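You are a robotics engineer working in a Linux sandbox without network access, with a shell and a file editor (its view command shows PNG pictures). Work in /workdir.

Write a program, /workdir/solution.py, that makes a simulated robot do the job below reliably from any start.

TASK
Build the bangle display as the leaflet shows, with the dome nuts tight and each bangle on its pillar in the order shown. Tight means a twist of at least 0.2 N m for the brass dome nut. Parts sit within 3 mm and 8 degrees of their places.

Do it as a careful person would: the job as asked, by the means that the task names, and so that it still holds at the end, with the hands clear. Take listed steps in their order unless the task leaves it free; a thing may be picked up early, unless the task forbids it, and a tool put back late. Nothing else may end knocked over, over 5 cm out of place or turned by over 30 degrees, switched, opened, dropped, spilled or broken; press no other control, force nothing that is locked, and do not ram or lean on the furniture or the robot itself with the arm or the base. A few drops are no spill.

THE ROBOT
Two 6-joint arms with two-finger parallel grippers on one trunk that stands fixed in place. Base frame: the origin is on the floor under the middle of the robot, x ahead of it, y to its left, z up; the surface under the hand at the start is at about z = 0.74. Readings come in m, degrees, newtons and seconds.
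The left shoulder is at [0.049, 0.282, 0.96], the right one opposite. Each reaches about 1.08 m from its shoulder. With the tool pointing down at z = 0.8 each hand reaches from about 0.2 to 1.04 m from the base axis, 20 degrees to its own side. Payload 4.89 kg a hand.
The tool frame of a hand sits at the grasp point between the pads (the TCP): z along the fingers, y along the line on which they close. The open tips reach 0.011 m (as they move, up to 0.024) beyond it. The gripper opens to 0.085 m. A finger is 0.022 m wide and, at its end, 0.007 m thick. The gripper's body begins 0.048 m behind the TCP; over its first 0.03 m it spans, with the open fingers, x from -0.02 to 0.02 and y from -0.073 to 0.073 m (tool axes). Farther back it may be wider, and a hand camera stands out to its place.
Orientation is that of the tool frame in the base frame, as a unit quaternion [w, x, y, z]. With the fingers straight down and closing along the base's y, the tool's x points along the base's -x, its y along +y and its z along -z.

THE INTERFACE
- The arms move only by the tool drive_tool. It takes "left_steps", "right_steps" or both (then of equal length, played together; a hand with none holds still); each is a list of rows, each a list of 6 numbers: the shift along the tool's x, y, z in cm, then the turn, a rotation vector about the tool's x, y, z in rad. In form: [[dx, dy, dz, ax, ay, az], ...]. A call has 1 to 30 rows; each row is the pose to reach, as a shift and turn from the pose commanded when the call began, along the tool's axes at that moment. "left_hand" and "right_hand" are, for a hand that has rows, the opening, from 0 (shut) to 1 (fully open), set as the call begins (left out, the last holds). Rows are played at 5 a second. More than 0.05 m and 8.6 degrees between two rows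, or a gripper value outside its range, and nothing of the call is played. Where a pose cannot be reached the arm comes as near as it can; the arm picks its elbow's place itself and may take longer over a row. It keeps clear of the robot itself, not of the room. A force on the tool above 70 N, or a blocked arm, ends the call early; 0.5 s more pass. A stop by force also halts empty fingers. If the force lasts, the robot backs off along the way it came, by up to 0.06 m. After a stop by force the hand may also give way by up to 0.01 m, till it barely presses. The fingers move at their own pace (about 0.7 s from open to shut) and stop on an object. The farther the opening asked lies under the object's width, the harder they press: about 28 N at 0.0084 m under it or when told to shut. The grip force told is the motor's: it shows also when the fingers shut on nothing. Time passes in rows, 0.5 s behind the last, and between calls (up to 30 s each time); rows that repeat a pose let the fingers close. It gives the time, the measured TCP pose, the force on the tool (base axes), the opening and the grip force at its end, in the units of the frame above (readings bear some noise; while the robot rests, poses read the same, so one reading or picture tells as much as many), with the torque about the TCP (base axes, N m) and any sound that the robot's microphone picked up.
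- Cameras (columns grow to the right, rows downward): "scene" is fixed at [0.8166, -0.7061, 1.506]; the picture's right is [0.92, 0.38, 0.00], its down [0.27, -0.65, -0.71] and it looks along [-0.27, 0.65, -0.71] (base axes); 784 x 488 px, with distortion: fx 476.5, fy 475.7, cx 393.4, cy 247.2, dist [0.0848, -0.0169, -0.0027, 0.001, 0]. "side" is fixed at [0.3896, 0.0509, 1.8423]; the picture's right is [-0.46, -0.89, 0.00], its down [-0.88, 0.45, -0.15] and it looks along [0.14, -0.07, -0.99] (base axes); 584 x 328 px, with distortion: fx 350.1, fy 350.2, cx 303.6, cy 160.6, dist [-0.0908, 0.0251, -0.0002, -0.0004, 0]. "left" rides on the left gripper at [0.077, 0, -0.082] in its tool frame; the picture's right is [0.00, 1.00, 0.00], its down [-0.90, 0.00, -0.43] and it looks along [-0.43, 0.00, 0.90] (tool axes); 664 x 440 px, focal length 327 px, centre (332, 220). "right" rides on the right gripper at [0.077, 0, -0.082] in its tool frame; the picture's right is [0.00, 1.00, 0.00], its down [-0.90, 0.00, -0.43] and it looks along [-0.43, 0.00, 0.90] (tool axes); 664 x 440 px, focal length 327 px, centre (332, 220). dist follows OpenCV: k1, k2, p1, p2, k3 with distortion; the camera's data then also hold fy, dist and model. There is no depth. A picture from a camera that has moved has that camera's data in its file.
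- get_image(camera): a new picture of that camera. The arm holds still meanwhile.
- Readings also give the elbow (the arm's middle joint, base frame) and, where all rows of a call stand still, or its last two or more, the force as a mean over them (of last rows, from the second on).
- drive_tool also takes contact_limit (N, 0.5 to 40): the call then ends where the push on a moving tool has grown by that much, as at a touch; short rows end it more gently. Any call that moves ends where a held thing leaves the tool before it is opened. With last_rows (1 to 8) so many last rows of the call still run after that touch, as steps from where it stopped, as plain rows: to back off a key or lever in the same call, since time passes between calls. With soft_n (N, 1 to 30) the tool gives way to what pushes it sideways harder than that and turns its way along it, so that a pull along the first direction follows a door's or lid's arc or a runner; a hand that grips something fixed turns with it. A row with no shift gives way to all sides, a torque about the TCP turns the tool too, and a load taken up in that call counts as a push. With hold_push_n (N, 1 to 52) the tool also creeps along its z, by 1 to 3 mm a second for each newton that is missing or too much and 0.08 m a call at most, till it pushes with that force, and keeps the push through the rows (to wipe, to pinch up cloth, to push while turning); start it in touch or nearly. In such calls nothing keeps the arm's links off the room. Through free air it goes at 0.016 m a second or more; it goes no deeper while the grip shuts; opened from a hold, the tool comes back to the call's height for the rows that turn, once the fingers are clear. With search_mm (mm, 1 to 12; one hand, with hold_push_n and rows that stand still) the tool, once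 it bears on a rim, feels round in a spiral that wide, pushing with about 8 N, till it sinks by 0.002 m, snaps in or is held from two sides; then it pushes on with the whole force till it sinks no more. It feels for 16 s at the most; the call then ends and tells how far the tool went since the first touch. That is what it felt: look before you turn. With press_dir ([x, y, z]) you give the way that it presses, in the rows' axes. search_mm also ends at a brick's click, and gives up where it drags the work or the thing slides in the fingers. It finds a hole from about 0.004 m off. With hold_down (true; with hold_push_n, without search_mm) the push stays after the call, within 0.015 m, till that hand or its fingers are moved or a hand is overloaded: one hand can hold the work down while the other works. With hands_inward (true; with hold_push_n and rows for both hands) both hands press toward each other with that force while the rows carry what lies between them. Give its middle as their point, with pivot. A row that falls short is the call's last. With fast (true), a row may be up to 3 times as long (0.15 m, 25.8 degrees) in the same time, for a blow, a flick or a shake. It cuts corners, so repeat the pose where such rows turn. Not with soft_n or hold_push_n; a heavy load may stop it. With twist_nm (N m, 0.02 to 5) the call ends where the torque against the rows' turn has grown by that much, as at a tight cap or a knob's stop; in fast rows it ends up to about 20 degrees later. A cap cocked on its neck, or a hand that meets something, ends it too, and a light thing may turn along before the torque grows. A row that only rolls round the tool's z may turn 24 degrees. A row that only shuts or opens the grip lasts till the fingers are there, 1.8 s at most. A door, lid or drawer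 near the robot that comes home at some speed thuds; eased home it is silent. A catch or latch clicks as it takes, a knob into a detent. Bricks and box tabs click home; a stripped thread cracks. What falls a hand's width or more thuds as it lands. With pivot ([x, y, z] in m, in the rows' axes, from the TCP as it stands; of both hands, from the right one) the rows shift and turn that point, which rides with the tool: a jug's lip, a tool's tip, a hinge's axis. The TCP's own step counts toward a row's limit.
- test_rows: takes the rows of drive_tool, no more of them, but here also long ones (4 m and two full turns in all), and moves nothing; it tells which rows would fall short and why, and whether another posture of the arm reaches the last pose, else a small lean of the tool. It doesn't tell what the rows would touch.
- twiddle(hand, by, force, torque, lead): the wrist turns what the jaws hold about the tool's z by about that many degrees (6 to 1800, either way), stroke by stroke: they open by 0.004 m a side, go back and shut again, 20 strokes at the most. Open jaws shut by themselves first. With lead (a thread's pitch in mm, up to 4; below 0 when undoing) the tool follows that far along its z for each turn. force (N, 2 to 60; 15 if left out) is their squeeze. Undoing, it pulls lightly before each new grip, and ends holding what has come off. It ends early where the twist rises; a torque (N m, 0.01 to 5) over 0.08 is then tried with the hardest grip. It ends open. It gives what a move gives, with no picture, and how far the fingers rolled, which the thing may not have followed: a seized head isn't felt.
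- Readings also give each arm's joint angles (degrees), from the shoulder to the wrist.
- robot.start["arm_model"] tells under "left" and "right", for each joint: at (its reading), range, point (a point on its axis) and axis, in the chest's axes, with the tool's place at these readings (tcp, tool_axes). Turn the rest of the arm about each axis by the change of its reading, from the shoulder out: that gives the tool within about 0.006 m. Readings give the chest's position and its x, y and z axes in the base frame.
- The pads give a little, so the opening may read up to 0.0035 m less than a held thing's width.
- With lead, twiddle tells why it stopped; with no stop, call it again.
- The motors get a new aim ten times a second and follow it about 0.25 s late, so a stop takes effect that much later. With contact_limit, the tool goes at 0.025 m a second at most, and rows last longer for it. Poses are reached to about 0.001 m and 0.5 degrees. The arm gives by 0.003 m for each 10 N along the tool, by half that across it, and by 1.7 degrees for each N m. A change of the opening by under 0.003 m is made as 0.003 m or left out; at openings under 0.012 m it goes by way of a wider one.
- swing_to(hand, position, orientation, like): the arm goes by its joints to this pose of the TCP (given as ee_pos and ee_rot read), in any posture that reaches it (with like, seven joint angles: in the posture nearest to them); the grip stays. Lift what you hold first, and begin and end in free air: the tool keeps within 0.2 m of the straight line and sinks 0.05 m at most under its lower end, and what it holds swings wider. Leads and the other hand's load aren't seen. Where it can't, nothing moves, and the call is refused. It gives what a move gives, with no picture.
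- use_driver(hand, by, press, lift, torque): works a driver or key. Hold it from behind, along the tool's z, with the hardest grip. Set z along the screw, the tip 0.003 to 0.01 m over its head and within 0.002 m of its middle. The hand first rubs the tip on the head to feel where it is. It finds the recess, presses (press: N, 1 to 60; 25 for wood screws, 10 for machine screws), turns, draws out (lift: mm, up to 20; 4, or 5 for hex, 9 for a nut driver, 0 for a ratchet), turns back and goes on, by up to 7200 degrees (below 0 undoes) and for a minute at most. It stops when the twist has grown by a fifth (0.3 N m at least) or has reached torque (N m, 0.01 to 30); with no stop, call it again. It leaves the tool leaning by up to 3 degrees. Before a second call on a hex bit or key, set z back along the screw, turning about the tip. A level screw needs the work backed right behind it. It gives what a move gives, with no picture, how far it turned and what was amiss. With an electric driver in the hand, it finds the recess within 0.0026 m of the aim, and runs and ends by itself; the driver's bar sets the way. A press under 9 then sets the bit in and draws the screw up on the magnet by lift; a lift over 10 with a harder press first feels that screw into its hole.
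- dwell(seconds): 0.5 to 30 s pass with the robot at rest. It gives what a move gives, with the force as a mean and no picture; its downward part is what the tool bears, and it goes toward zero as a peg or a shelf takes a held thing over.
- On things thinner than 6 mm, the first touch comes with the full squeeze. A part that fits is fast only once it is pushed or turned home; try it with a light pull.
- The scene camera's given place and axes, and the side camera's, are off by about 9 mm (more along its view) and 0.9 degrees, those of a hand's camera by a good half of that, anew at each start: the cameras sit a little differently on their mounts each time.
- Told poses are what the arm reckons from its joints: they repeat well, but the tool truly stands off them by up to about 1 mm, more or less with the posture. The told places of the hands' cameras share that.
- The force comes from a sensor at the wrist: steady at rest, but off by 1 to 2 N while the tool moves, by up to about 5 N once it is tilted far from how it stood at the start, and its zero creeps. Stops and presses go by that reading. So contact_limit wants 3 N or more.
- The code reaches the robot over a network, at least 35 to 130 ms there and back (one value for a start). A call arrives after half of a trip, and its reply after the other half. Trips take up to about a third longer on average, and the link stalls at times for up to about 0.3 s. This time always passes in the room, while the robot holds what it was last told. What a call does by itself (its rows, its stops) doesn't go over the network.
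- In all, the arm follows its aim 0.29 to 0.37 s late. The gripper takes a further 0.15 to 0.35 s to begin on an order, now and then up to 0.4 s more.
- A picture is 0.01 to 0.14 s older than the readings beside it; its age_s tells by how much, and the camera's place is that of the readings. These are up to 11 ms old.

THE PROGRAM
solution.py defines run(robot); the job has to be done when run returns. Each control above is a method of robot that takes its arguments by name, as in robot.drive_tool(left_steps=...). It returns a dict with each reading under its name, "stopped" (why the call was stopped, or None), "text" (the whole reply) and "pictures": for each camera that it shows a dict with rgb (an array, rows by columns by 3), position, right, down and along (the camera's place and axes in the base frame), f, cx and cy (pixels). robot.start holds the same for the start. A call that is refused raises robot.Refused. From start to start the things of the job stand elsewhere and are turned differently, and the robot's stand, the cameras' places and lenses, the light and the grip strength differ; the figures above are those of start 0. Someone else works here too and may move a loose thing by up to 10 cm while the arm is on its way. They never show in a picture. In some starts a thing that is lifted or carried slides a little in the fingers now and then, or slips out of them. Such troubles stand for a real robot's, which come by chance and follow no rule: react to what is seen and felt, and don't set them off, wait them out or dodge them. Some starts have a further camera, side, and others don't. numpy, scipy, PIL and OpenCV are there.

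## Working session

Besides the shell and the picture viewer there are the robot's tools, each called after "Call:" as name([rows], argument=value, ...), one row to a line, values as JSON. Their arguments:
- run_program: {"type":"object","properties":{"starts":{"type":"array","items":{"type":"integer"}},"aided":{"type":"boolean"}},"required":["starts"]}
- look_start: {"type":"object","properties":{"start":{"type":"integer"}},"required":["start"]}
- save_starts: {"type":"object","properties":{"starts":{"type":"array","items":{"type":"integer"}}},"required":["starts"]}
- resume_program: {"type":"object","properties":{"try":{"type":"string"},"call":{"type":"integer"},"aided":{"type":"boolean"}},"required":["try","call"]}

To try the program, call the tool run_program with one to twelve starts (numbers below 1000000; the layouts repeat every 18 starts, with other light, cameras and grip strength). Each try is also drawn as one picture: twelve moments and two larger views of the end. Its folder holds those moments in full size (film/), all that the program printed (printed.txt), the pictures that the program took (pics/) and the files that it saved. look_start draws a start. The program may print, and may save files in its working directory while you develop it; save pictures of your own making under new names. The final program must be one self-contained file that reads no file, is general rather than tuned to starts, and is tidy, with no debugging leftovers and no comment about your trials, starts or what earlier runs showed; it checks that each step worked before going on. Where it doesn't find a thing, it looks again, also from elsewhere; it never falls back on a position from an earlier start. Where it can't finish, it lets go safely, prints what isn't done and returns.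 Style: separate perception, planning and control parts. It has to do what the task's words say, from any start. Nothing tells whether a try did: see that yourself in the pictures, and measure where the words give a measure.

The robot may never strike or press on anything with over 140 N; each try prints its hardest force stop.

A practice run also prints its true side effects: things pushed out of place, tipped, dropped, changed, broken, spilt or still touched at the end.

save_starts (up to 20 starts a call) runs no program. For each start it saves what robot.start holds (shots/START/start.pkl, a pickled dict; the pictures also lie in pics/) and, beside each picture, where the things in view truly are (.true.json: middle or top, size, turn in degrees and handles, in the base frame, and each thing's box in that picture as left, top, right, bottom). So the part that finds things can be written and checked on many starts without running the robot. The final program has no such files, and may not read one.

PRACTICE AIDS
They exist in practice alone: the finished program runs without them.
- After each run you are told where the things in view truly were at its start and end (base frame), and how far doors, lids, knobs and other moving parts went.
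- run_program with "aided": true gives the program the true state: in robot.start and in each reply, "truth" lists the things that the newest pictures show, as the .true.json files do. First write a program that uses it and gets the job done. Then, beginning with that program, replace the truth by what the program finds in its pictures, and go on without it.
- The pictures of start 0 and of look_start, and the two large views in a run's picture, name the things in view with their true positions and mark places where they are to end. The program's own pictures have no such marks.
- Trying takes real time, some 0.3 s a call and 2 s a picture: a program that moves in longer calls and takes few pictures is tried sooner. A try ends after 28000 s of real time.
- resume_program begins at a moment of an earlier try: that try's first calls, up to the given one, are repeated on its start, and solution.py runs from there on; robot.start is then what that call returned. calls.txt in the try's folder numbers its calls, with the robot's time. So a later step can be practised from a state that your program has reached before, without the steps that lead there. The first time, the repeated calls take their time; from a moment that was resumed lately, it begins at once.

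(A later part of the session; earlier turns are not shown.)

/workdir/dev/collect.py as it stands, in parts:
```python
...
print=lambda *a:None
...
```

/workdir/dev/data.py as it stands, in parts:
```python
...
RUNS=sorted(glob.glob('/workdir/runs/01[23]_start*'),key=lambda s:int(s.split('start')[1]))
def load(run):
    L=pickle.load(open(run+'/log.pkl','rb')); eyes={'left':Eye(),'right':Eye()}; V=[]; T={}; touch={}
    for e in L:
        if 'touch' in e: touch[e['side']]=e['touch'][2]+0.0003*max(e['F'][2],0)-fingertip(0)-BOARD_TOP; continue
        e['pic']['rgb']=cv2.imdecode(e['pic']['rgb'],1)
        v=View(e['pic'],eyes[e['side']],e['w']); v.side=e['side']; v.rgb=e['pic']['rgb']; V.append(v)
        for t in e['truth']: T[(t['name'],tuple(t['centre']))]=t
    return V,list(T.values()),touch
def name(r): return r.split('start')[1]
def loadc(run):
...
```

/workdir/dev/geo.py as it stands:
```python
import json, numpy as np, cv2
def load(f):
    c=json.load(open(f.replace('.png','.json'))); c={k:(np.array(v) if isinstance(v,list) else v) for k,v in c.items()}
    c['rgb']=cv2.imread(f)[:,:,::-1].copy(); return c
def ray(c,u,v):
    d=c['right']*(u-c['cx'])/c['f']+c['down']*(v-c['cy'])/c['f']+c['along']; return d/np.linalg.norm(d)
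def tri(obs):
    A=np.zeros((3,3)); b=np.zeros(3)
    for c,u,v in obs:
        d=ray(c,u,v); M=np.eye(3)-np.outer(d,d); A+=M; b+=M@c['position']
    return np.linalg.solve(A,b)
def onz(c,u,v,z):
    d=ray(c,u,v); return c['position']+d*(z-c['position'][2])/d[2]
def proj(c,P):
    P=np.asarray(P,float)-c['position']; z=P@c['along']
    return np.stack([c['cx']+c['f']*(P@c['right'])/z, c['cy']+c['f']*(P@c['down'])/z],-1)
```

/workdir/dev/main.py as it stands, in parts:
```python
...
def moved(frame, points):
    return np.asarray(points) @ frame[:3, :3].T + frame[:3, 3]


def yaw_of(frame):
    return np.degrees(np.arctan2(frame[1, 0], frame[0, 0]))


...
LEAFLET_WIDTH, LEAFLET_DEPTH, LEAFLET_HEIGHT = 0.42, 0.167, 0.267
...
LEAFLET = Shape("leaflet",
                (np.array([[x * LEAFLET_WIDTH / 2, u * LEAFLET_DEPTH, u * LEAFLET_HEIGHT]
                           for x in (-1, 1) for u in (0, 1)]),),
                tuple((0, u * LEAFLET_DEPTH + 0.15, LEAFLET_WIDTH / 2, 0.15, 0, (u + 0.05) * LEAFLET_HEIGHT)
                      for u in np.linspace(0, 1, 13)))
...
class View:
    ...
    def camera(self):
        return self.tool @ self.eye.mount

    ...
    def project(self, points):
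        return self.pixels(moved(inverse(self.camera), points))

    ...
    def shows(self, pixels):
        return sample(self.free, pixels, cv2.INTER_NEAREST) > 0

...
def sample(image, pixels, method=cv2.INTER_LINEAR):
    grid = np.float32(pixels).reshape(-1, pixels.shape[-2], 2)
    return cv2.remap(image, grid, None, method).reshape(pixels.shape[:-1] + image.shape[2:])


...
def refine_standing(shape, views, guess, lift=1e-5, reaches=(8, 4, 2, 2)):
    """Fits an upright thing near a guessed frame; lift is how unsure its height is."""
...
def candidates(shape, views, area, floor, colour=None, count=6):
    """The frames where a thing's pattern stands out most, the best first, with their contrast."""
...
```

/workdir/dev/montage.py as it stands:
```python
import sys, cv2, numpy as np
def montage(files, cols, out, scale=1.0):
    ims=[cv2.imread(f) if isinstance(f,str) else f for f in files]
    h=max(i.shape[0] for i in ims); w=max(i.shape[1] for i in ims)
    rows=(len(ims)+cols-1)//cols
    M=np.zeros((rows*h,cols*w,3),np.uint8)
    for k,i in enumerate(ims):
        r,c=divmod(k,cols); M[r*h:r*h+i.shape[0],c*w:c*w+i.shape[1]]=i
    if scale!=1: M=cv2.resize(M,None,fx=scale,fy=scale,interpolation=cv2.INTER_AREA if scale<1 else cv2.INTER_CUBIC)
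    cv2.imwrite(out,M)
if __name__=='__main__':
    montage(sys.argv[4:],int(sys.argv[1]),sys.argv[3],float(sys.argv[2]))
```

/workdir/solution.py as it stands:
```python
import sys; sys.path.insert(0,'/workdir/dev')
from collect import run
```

```bash
cd /workdir && ls runs | head -50; ls runs/013_start19 runs/013_start19/pics | head -60; cat start0/pics/000_scene.json; ls start0/pics; python3 - <<'E'
import json,glob
f=glob.glob('/workdir/shots/0/pics/*side*true.json')[0]
for t in json.load(open(f)) if isinstance(json.load(open(f)),list) else json.load(open(f))['things']: print(t)
E
```

```text
002_start0
003_start0
004_start0
005_start0
006_start0
007_start0
008_start0
009_start0
010_start0
011_start0
012_start0
012_start10
012_start6
013_start19
013_start20
013_start21
013_start22
013_start23
013_start25
013_start26
013_start27
013_start30
013_start31
013_start34
013_start35
runs/013_start19:
calls.txt
film
film.png
log.pkl
pics
printed.txt
solution.py

runs/013_start19/pics:
000_left.json
000_left.png
000_right.json
000_right.png
000_scene.json
000_scene.png
000_side.json
000_side.png
001_left.json
001_left.png
002_right.json
002_right.png
006_left.json
006_left.png
008_left.json
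008_left.png
010_left.json
010_left.png
013_left.json
013_left.png
015_left.json
015_left.png
018_left.json
018_left.png
020_left.json
020_left.png
023_left.json
023_left.png
026_left.json
026_left.png
028_left.json
028_left.png
038_right.json
038_right.png
040_right.json
040_right.png
042_right.json
042_right.png
045_right.json
045_right.png
048_right.json
048_right.png
050_right.json
050_right.png
053_right.json
053_right.png
055_right.json
055_right.png
058_right.json
058_right.png
{"position": [0.8166, -0.7061, 1.506], "right": [0.9236, 0.3835, 0.0], "down": [0.2714, -0.6536, -0.7065], "along": [-0.2709, 0.6525, -0.7077], "f": 476.5, "cx": 393.4, "cy": 247.2, "fy": 475.7, "dist": [0.0848, -0.0169, -0.0027, 0.001, 0], "model": "radial", "age_s": 0.082}000_left.json
000_left.png
000_right.json
000_right.png
000_scene.json
000_scene.png
000_side.json
000_side.png
{'name': 'oak display base', 'centre': [0.62, 0.019, 0.789], 'size': [0.31, 0.125, 0.098], 'yaw': -93.0, 'tilt': 0, 'foot_top_z': [0.74, 0.838], 'box': [223, 108, 330, 182]}
{'name': 'cream velvet pillar', 'centre': [0.485, -0.192, 0.771], 'size': [0.05, 0.05, 0.062], 'yaw': -142.0, 'tilt': 0, 'foot_top_z': [0.74, 0.802], 'box': [347, 142, 365, 161]}
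{'name': 'cream velvet pillar', 'centre': [0.592, -0.232, 0.771], 'size': [0.05, 0.05, 0.062], 'yaw': -173.0, 'tilt': 0, 'foot_top_z': [0.74, 0.802], 'box': [342, 107, 360, 126]}
{'name': 'cream velvet pillar', 'centre': [0.826, -0.171, 0.771], 'size': [0.05, 0.05, 0.062], 'yaw': -76.0, 'tilt': 0, 'foot_top_z': [0.74, 0.802], 'box': [292, 53, 308, 73]}
{'name': 'black display bangle', 'centre': [0.718, 0.373, 0.745], 'size': [0.068, 0.068, 0.011], 'yaw': -136.0, 'tilt': 0, 'foot_top_z': [0.74, 0.751]}
{'name': 'tan display bangle', 'centre': [0.71, -0.265, 0.745], 'size': [0.068, 0.068, 0.011], 'yaw': -170.0, 'tilt': 0, 'foot_top_z': [0.74, 0.751], 'box': [334, 82, 352, 93]}
{'name': 'red display bangle', 'centre': [0.426, 0.157, 0.745], 'size': [0.068, 0.068, 0.011], 'yaw': -115.0, 'tilt': 0, 'foot_top_z': [0.74, 0.751], 'box': [254, 209, 276, 231]}
{'name': 'brown studded display bangle', 'centre': [0.529, -0.335, 0.745], 'size': [0.068, 0.068, 0.011], 'yaw': -123.0, 'tilt': 0, 'foot_top_z': [0.74, 0.751], 'box': [376, 110, 398, 131]}
{'name': 'pink glitter display bangle', 'centre': [0.755, 0.26, 0.745], 'size': [0.068, 0.068, 0.011], 'yaw': -108.0, 'tilt': 0, 'foot_top_z': [0.74, 0.751], 'box': [180, 131, 202, 153]}
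{'name': 'silver glitter display bangle', 'centre': [0.578, 0.382, 0.745], 'size': [0.068, 0.068, 0.011], 'yaw': 6.0, 'tilt': 0, 'foot_top_z': [0.74, 0.751], 'box': [179, 198, 190, 219]}
{'name': 'blue display bangle', 'centre': [0.576, 0.261, 0.745], 'size': [0.068, 0.068, 0.011], 'yaw': -149.0, 'tilt': 0, 'foot_top_z': [0.74, 0.751], 'box': [203, 181, 225, 202]}
{'name': 'green display bangle', 'centre': [0.444, 0.397, 0.745], 'size': [0.068, 0.068, 0.011], 'yaw': 158.0, 'tilt': 0, 'foot_top_z': [0.74, 0.751], 'box': [187, 238, 205, 261]}
{'name': 'purple display bangle', 'centre': [0.636, -0.37, 0.745], 'size': [0.068, 0.068, 0.011], 'yaw': -75.0, 'tilt': 0, 'foot_top_z': [0.74, 0.751], 'box': [369, 80, 386, 98]}
{'name': 'black sign post', 'centre': [0.752, -0.109, 0.827], 'size': [0.014, 0.014, 0.163], 'yaw': -108.0, 'tilt': 0, 'foot_top_z': [0.746, 0.909], 'box': [290, 71, 296, 93]}
{'name': 'black sign post', 'centre': [0.735, -0.16, 0.827], 'size': [0.014, 0.014, 0.163], 'yaw': -108.0, 'tilt': 0, 'foot_top_z': [0.746, 0.909], 'box': [308, 69, 313, 90]}
{'name': 'header sign', 'centre': [0.777, 0.073, 0.765], 'size': [0.16, 0.018, 0.05], 'yaw': 131.0, 'tilt': 0, 'foot_top_z': [0.74, 0.79], 'box': [225, 83, 252, 134]}
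```

View /workdir/start0/pics/000_scene.png

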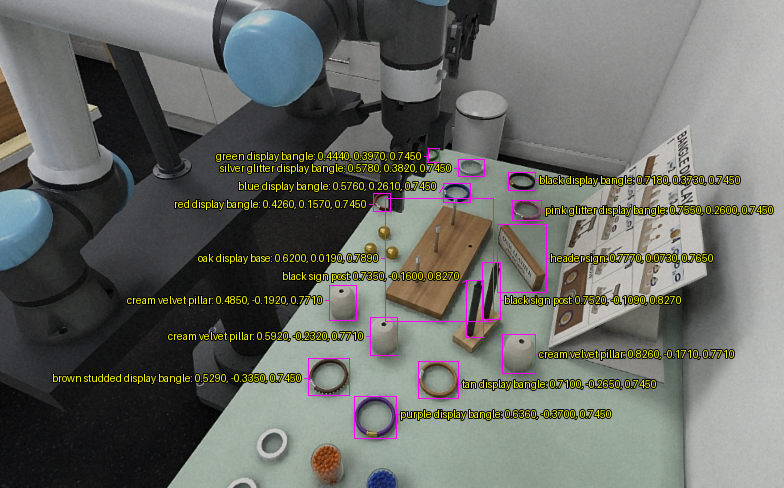

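```bash
cd /workdir && cat > dev/t.py <<'E'
from data import *
ims=[]
for run in RUNS:
    V,T,B=loadc(run)
    c=candidates(LEAFLET,V,((B[0,3]+0.1,B[1,3]-0.4),(B[0,3]+0.4,B[1,3]+0.4)),B[2,3],count=1)[0][0]
    f=refine_standing(LEAFLET,V,c,reaches=(14,8,4,2)); F=f.frame
    u,v=np.meshgrid(np.linspace(-.23,.23,520),np.linspace(1.05,-0.05,360))
    P=moved(F,np.stack([u,v*LEAFLET_DEPTH,v*LEAFLET_HEIGHT],-1))
    best=max(V,key=lambda w:w.shows(w.project(P[::10,::10])).mean()-0.3*np.linalg.norm(w.camera[:3,3]-P[180,260]))
    im=sample(best.image,best.project(P)); im=np.clip(im,0,255).astype(np.uint8)[:,:,::-1].copy()
    cv2.putText(im,name(run),(3,20),0,0.7,(0,0,255),2); ims.append(im)
    print(name(run),np.round(F[:2,3]-B[:2,3],3),round(yaw_of(F),1),round(yaw_of(B),1),round(f.support,2))
ims+=[ims[0]*0]
cv2.imwrite('v/a.png',np.vstack([np.hstack(ims[i:i+4]) for i in range(0,16,4)]))
E
python3 dev/t.py
```

```text
0 [0.256 0.066] -85.1 -93.5 0.47
6 [ 0.261 -0.025] -93.3 -87.5 0.54
10 [0.232 0.009] -96.2 -90.6 0.44
19 [0.266 0.029] -91.4 -90.1 0.43
20 [0.25 0.12] -90.8 -89.1 0.44
21 [0.257 0.013] -89.1 -90.0 0.48
22 [ 0.272 -0.046] -90.2 -89.8 0.52
23 [ 0.285 -0.003] -86.0 -89.5 0.5
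25 [ 0.254 -0.038] -92.7 -89.6 0.39
26 [0.258 0.029] -85.5 -89.9 0.51
27 [0.267 0.012] -95.4 -83.1 0.6
30 [ 0.229 -0.047] -89.4 -90.3 0.45
31 [0.291 0.008] -91.4 -87.8 0.49
34 [0.277 0.025] -93.2 -92.8 0.54
35 [0.265 0.04 ] -87.4 -87.1 0.61
```

View /workdir/v/a.png

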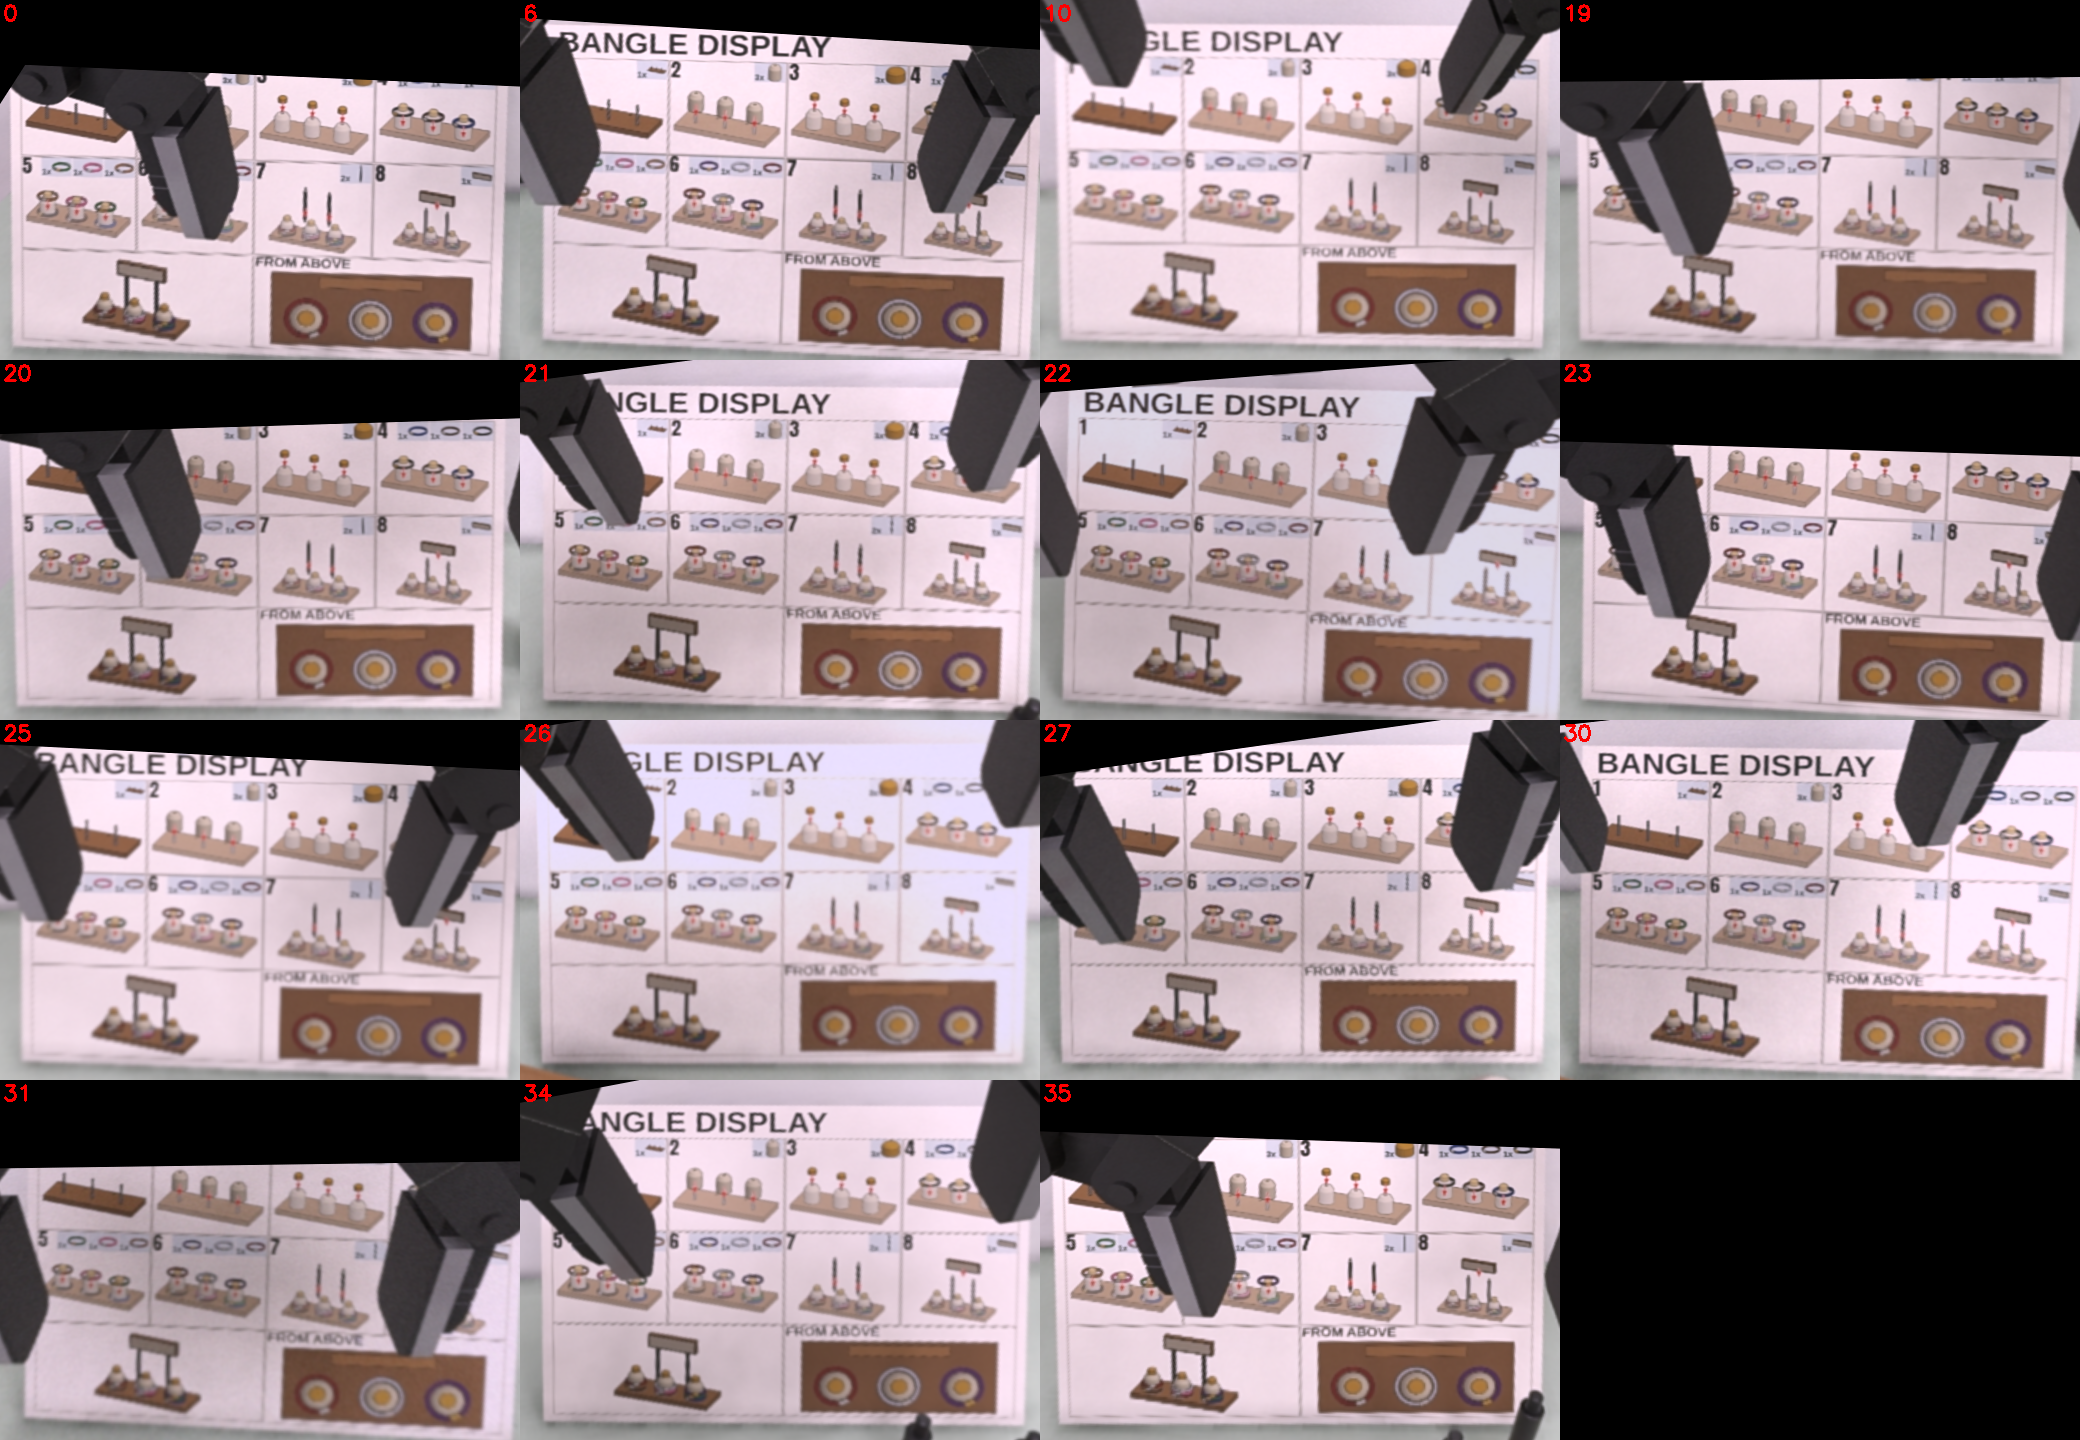

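```bash
cd /workdir && grep -l twist_nm runs/*/solution.py; f=$(grep -l twist_nm runs/*/solution.py | tail -1); cat $f | head -60; cat $(dirname $f)/printed.txt | cut -c1-220 | head -50; python3 - <<'E'
import pickle,numpy as np
for s in (0,3,7,11,16):
    d=pickle.load(open(f'/workdir/shots/{s}/start.pkl','rb')); m=d['arm_model']['left']
    print(s,d['chest position'], [np.round(j['point'],3).tolist() for j in (m['joints'] if isinstance(m,dict) and 'joints' in m else [])][:2])
print([k for k in d])
E
```

```text
runs/008_start0/solution.py
import sys; sys.path.insert(0,'/workdir/dev')
from lib1 import *
def run(robot):
    L=A(robot,'left'); R=A(robot,'right')
    c=L.p.copy(); c[:2]=B(0,-0.016)
    def roll(y1,dz,step,**kw):
        n=int(np.ceil(abs(y1-L.yaw)/step)); y0=L.yaw; z0=c[2]
        r=L.play([(np.r_[c[:2],z0+dz*(i+1)/n],ori(y0+(y1-y0)*(i+1)/n)) for i in range(n)],**kw)
        c[2]=z0+dz*(L.yaw-y0)/(y1-y0); return r
    for k in range(9):
        L.stay(hand=0.036,tag='open')
        roll(135,0,23,tag='back')
        L.stay(hand=0.02,tag='grip')
        r=roll(-185,-320/360*0.00125,23,twist_nm=0.12,tag='turn')
        if r['stopped']: break
    L.dwell(tag='d'); L.pic()
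    L.stay(hand=0.036,tag='open'); roll(60,0,23,tag='back'); L.stay(hand=0.0,tag='grip')
    for k in range(8):
        y=L.yaw; L.play([(c,ori(y-2.5)),(c,ori(y-5)),(c,ori(y-5)),(c,ori(y-5))],tag='tight')
        if abs(L.last['left_ft_torque'][2])>0.4: break
    L.stay(hand=0.036,tag='open');L.pic()
    L.dz(0.1,step=0.03)
    T=ori(0,-35); L.go(np.array([c[0]-0.14,c[1],0.91])-T@[0.077,0,-0.082],0,-35); L.pic()
open t 52.1 p [605.   19.7 860.5] yaw -0.0 tilt -0.1 F [-0.4, -0.2, 0.3] T [0.04, -0.05, 0.0] w 0.0367 0.0 None {}
back t 54.0 p [604.4  20.4 860.7] yaw 135.3 tilt 0.1 F [0.2, -0.1, -0.2] T [0.01, 0.03, -0.01] w 0.0367 0.1 None {}
grip t 55.3 p [604.   19.9 860.8] yaw 135.2 tilt 0.1 F [-3.2, -1.6, 0.3] T [0.02, -0.03, -0.01] w 0.0281 22.0 None {}
turn t 60.0 p [603.9  20.  859.8] yaw -184.9 tilt -0.2 F [-3.1, -1.7, -0.1] T [0.02, -0.05, 0.02] w 0.0281 21.9 None {}
open t 61.7 p [605.1  20.5 859.8] yaw -184.9 tilt -0.2 F [-0.4, -0.2, -0.2] T [0.04, -0.06, 0.0] w 0.0365 0.0 None {}
back t 65.2 p [604.8  20.4 858.9] yaw 134.8 tilt -0.1 F [-0.1, -0.2, -0.3] T [0.03, -0.03, -0.01] w 0.0365 0.0 None {}
grip t 66.9 p [604.5  19.9 858.9] yaw 134.7 tilt 0.1 F [0.7, -3.7, -0.2] T [0.03, -0.01, -0.01] w 0.0276 21.8 None {}
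turn t 71.8 p [603.5  20.5 857.9] yaw -185.0 tilt -0.1 F [-2.8, -2.2, -0.1] T [0.04, -0.06, 0.03] w 0.0271 20.4 None {}
open t 73.1 p [604.2  21.  857.9] yaw -184.9 tilt 0.1 F [-0.2, -0.3, -0.3] T [0.03, -0.04, -0.01] w 0.0367 0.1 None {}
back t 76.6 p [604.7  20.1 858.7] yaw 135.2 tilt 0.0 F [-0.3, 0.0, 0.2] T [0.0, -0.04, 0.0] w 0.0367 0.1 None {}
grip t 78.1 p [604.7  20.1 858.8] yaw 135.2 tilt 0.0 F [-0.4, -0.4, 0.0] T [0.05, -0.05, 0.0] w 0.0276 21.9 None {}
turn t 82.0 p [604.7  20.4 857.5] yaw -185.3 tilt -0.0 F [-2.3, 2.6, 2.4] T [-0.01, -0.03, 0.03] w 0.0276 22.4 None {}
open t 83.8 p [604.7  20.4 857.5] yaw -185.4 tilt -0.0 F [-0.2, 0.0, -0.3] T [0.0, -0.03, 0.0] w 0.036 0.0 None {}
back t 87.3 p [605.2  19.7 856.5] yaw 135.5 tilt -0.0 F [0.2, 0.1, -0.6] T [-0.02, 0.04, -0.01] w 0.036 0.1 None {}
grip t 88.6 p [605.1  19.6 856.6] yaw 135.2 tilt -0.0 F [0.2, 0.1, -0.4] T [-0.01, 0.04, -0.01] w 0.0281 24.4 None {}
turn t 93.0 p [604.8  20.  855.7] yaw -185.2 tilt 0.2 F [1.9, -2.0, -0.1] T [0.05, 0.04, 0.01] w 0.0281 24.5 None {}
open t 94.7 p [604.5  20.  856.7] yaw -185.3 tilt 0.2 F [-0.2, 0.2, -0.6] T [-0.03, -0.03, 0.0] w 0.0365 0.0 None {}
back t 98.2 p [604.7  20.7 855.7] yaw 135.4 tilt 0.1 F [-0.4, -0.2, -0.3] T [0.03, -0.05, 0.0] w 0.0365 0.0 None {}
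grip t 99.5 p [603.8  20.  855.8] yaw 135.0 tilt 0.1 F [-3.0, -0.9, 0.1] T [0.02, -0.03, -0.02] w 0.0271 21.6 None {}
turn t 103.0 p [604.3  20.8 854.5] yaw -185.2 tilt -0.0 F [-3.9, -1.0, 0.3] T [-0.04, 0.02, 0.03] w 0.0271 21.4 None {}
open t 104.1 p [605.4  21.  854.6] yaw -184.8 tilt -0.0 F [-0.1, -0.3, -0.5] T [0.03, -0.03, 0.0] w 0.0367 0.0 None {}
back t 107.7 p [604.5  19.9 855.1] yaw 135.1 tilt -0.0 F [-0.4, -0.1, -0.4] T [0.02, -0.06, 0.0] w 0.0367 0.1 None {}
grip t 109.0 p [604.5  19.9 855.3] yaw 135.1 tilt -0.1 F [-0.1, -0.1, -0.3] T [0.04, -0.02, 0.01] w 0.0276 22.0 None {}
turn t 112.5 p [604.7  20.7 854.1] yaw -185.0 tilt 0.2 F [-0.7, 0.4, 2.7] T [-0.02, 0.0, 0.03] w 0.0276 22.3 None {}
open t 114.2 p [604.6  20.6 853. ] yaw -185.2 tilt 0.2 F [-0.1, 0.1, -0.2] T [-0.02, -0.01, 0.0] w 0.036 0.0 None {}
back t 117.7 p [604.9  19.9 854.4] yaw 135.1 tilt 0.0 F [0.1, 0.5, 0.0] T [-0.04, 0.01, 0.02] w 0.036 0.0 None {}
grip t 119.0 p [604.7  19.8 853.9] yaw 135.1 tilt -0.2 F [-0.2, -0.2, 0.0] T [0.03, -0.05, -0.02] w 0.0281 21.7 None {}
turn t 122.3 p [604.4  20.4 853.1] yaw -129.1 tilt 0.3 F [-0.2, 0.9, -0.2] T [-0.02, -0.04, -0.05] w 0.0271 20.1 stopped in row 13 (left hand): the torque grew by the amount asked; the commanded pose is now the measured 
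d t 123.4 p [604.4  20.4 853.1] yaw -129.0 tilt 0.3 F [0.0, 0.5, -0.2] T [-0.16, -0.24, 0.01] w 0.0271 20.0 None {}
open t 124.8 p [604.4  20.4 853.1] yaw -129.0 tilt 0.3 F [-0.3, 0.0, -0.2] T [0.0, -0.05, 0.0] w 0.0367 0.0 None {}
back t 127.3 p [604.5  20.4 853.1] yaw 60.4 tilt 0.1 F [-0.2, -0.2, -0.4] T [0.02, -0.04, -0.02] w 0.0367 0.0 None {}
grip t 128.8 p [604.3  20.5 853.1] yaw 60.3 tilt 0.1 F [-1.2, 0.6, 0.7] T [0.09, 0.17, -0.03] w 0.0276 27.5 None {}
tight t 130.3 p [604.   19.9 853.1] yaw 55.3 tilt -0.2 F [-3.6, -0.6, 1.5] T [-0.01, -0.03, 0.01] w 0.0271 27.8 None {}
tight t 131.8 p [604.2  20.1 853. ] yaw 50.6 tilt -0.1 F [-5.4, 1.5, 2.3] T [-0.06, -0.08, 0.18] w 0.0271 27.8 None {}
tight t 133.3 p [605.2  20.5 853. ] yaw 45.6 tilt 0.3 F [-2.6, -0.5, 1.4] T [-0.01, -0.01, 0.31] w 0.0276 27.3 None {}
tight t 134.8 p [605.   20.3 852.8] yaw 40.9 tilt -0.3 F [-2.5, 1.8, 2.3] T [0.03, 0.0, 0.26] w 0.0281 27.3 None {}
tight t 136.3 p [605.   20.5 852.7] yaw 35.5 tilt -0.0 F [0.5, -0.7, -0.1] T [0.05, -0.08, 0.15] w 0.0281 27.5 None {}
tight t 137.8 p [604.3  20.  852.6] yaw 30.4 tilt 0.1 F [-1.5, 0.6, 0.8] T [0.02, 0.04, 0.14] w 0.0281 28.1 None {}
tight t 139.3 p [604.5  20.1 852.6] yaw 25.3 tilt -0.1 F [0.3, -0.4, 0.0] T [0.11, 0.06, -0.01] w 0.0276 27.8 None {}
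tight t 140.8 p [604.5  20.2 852.7] yaw 20.6 tilt -0.1 F [-0.6, 0.1, 0.6] T [0.14, 0.04, 0.25] w 0.0269 28.0 None {}
open t 142.1 p [604.5  20.2 852.6] yaw 20.0 tilt -0.1 F [-0.1, -0.3, -0.3] T [0.05, -0.02, 0.0] w 0.0365 0.0 None {}
0 [0.0, -0.0, 0.9602] []
3 [-0.0001, 0.0001, 0.96] []
7 [0.0001, 0.0, 0.9601] []
11 [0.0, 0.0002, 0.9601] []
16 [-0.0, -0.0, 0.9599] []
['stopped', 'text', 'time', 'left_ee_pos', 'left_ee_rot', 'left_ft_force', 'left_ft_torque', 'left_opening', 'left_grip_force', 'left_joint angles', 'left_elbow', 'right_ee_pos', 'right_ee_rot', 'right_ft_force', 'right_ft_torque', 'right_opening', 'right_grip_force', 'right_joint angles', 'right_elbow', 'chest position', 'chest axes', 'pictures', 'arm_model']
```

```bash
cd /workdir && cat dev/lib1.py; grep -h -o "stopped in row.*" runs/*/printed.txt | cut -c1-200 | sed 's/row [0-9]*/row N/' | sort | uniq -c; head -30 runs/013_start19/calls.txt | cut -c1-260
```

```text
from lib0 import *
np.set_printoptions(precision=4,suppress=True,linewidth=170)
def tip(w): return 0.011+np.sqrt(0.0575**2-(0.037-(0.085-w)/2)**2)-0.044
def ori(yaw,tilt=0): return Rz(yaw)@Ry(tilt)@DOWN
class A:
    def __init__(s,robot,side):
        s.r=robot; s.side=side; s.read(robot.start)
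    def read(s,r,tag=None):
        s.last=r; k=s.side
        s.p=np.array(r[k+'_ee_pos']); s.R=quat2R(r[k+'_ee_rot']); s.q=r[k+'_joint angles']
        M=s.R@DOWN.T; y=np.degrees(np.arctan2(-M[0,1],M[1,1])); g=(s.q[6]-s.q[0])*(1 if k=='left' else -1)
        s.yaw=y+360*round((g-y)/360); s.tilt=np.degrees(np.arctan2(-M[2,0],M[2,2]))
        if tag:
            std=('stopped','text','time','chest','truth','pictures','left_','right_','left j','right j')
            print(tag,'t',r['time'],'p',s.p*1000,'yaw %.1f tilt %.1f'%(s.yaw,s.tilt),'F',r[k+'_ft_force'],'T',r[k+'_ft_torque'],'w',r[k+'_opening'],r[k+'_grip_force'],r['stopped'],{a:b for a,b in r.items() if not a.startswith(std)})
        return r
    def play(s,poses,hand=None,tag=None,**kw):
        p,R=s.p,s.R
        for i in range(0,len(poses),30):
            c=poses[i:i+30]
            a={s.side+'_steps':[list(np.r_[R.T@(q-p)*100,Rot.from_matrix(R.T@Q).as_rotvec()]) for q,Q in c]}
            if hand is not None: a[s.side+'_hand']=hand/0.085
            r=s.read(s.r.drive_tool(**a,**kw),tag)
            if r['stopped']: break
            p,R=c[-1]
        return r
    def go(s,p,yaw=None,tilt=0,step=0.045,hold=1,**kw):
        p=np.array(p,float); yaw=s.yaw if yaw is None else yaw
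        n=max(np.linalg.norm(p-s.p)/step,np.hypot(yaw-s.yaw,tilt-s.tilt)/8,1e-3)
        n=int(np.ceil(n*1.5)); t=np.arange(1,n+1)/n; t=t*t*(3-2*t)
        P=[(s.p+(p-s.p)*u,ori(s.yaw+(yaw-s.yaw)*u,s.tilt+(tilt-s.tilt)*u)) for u in t]
        return s.play(P+[P[-1]]*hold,**kw)
    def stay(s,n=1,**kw): return s.play([(s.p,s.R)]*n,**kw)
    def dz(s,d,step=0.004,**kw):
        n=int(np.ceil(abs(d)/step)); return s.play([(s.p+[0,0,d*(i+1)/n],s.R) for i in range(n)],**kw)
    def pic(s): return s.r.get_image(camera=s.side)
    def dwell(s,t=0.5,tag=None): return s.read(s.r.dwell(seconds=t),tag)
def B(x,y): return (Rz(-93.74)@[x,y,0])[:2]+[0.62057,0.01915]
      6 stopped in row N (left hand): the force on the tool changed by as much as was asked; the commanded pose now lies on the row's line, as far along as the tool got
      5 stopped in row N (left hand): the force on the tool changed by as much as was asked; the commanded pose now lies on the row's line, as far along as the tool got {}
      1 stopped in row N (left hand): the torque grew by the amount asked; the commanded pose is now the measured one {}
      6 stopped in row N (right hand): the force on the tool changed by as much as was asked; the commanded pose now lies on the row's line, as far along as the tool got
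1 0.1 s get_image
2 0.2 s get_image
3 4.0 s drive_tool
4 6.7 s drive_tool
5 6.9 s get_image
6 8.8 s drive_tool
7 8.9 s get_image
8 11.5 s drive_tool
9 11.7 s get_image
10 14.0 s drive_tool
11 14.1 s get_image
12 17.9 s drive_tool
13 18.0 s get_image
14 21.8 s drive_tool
15 21.9 s get_image
16 25.7 s drive_tool
17 25.8 s get_image
18 29.0 s drive_tool
19 29.1 s get_image
20 34.6 s drive_tool
21 34.7 s get_image
22 37.1 s drive_tool
23 37.2 s get_image
24 39.6 s drive_tool
25 40.8 s dwell
26 43.1 s drive_tool
27 45.0 s drive_tool
28 48.5 s drive_tool
29 52.1 s drive_tool
30 52.2 s get_image
```

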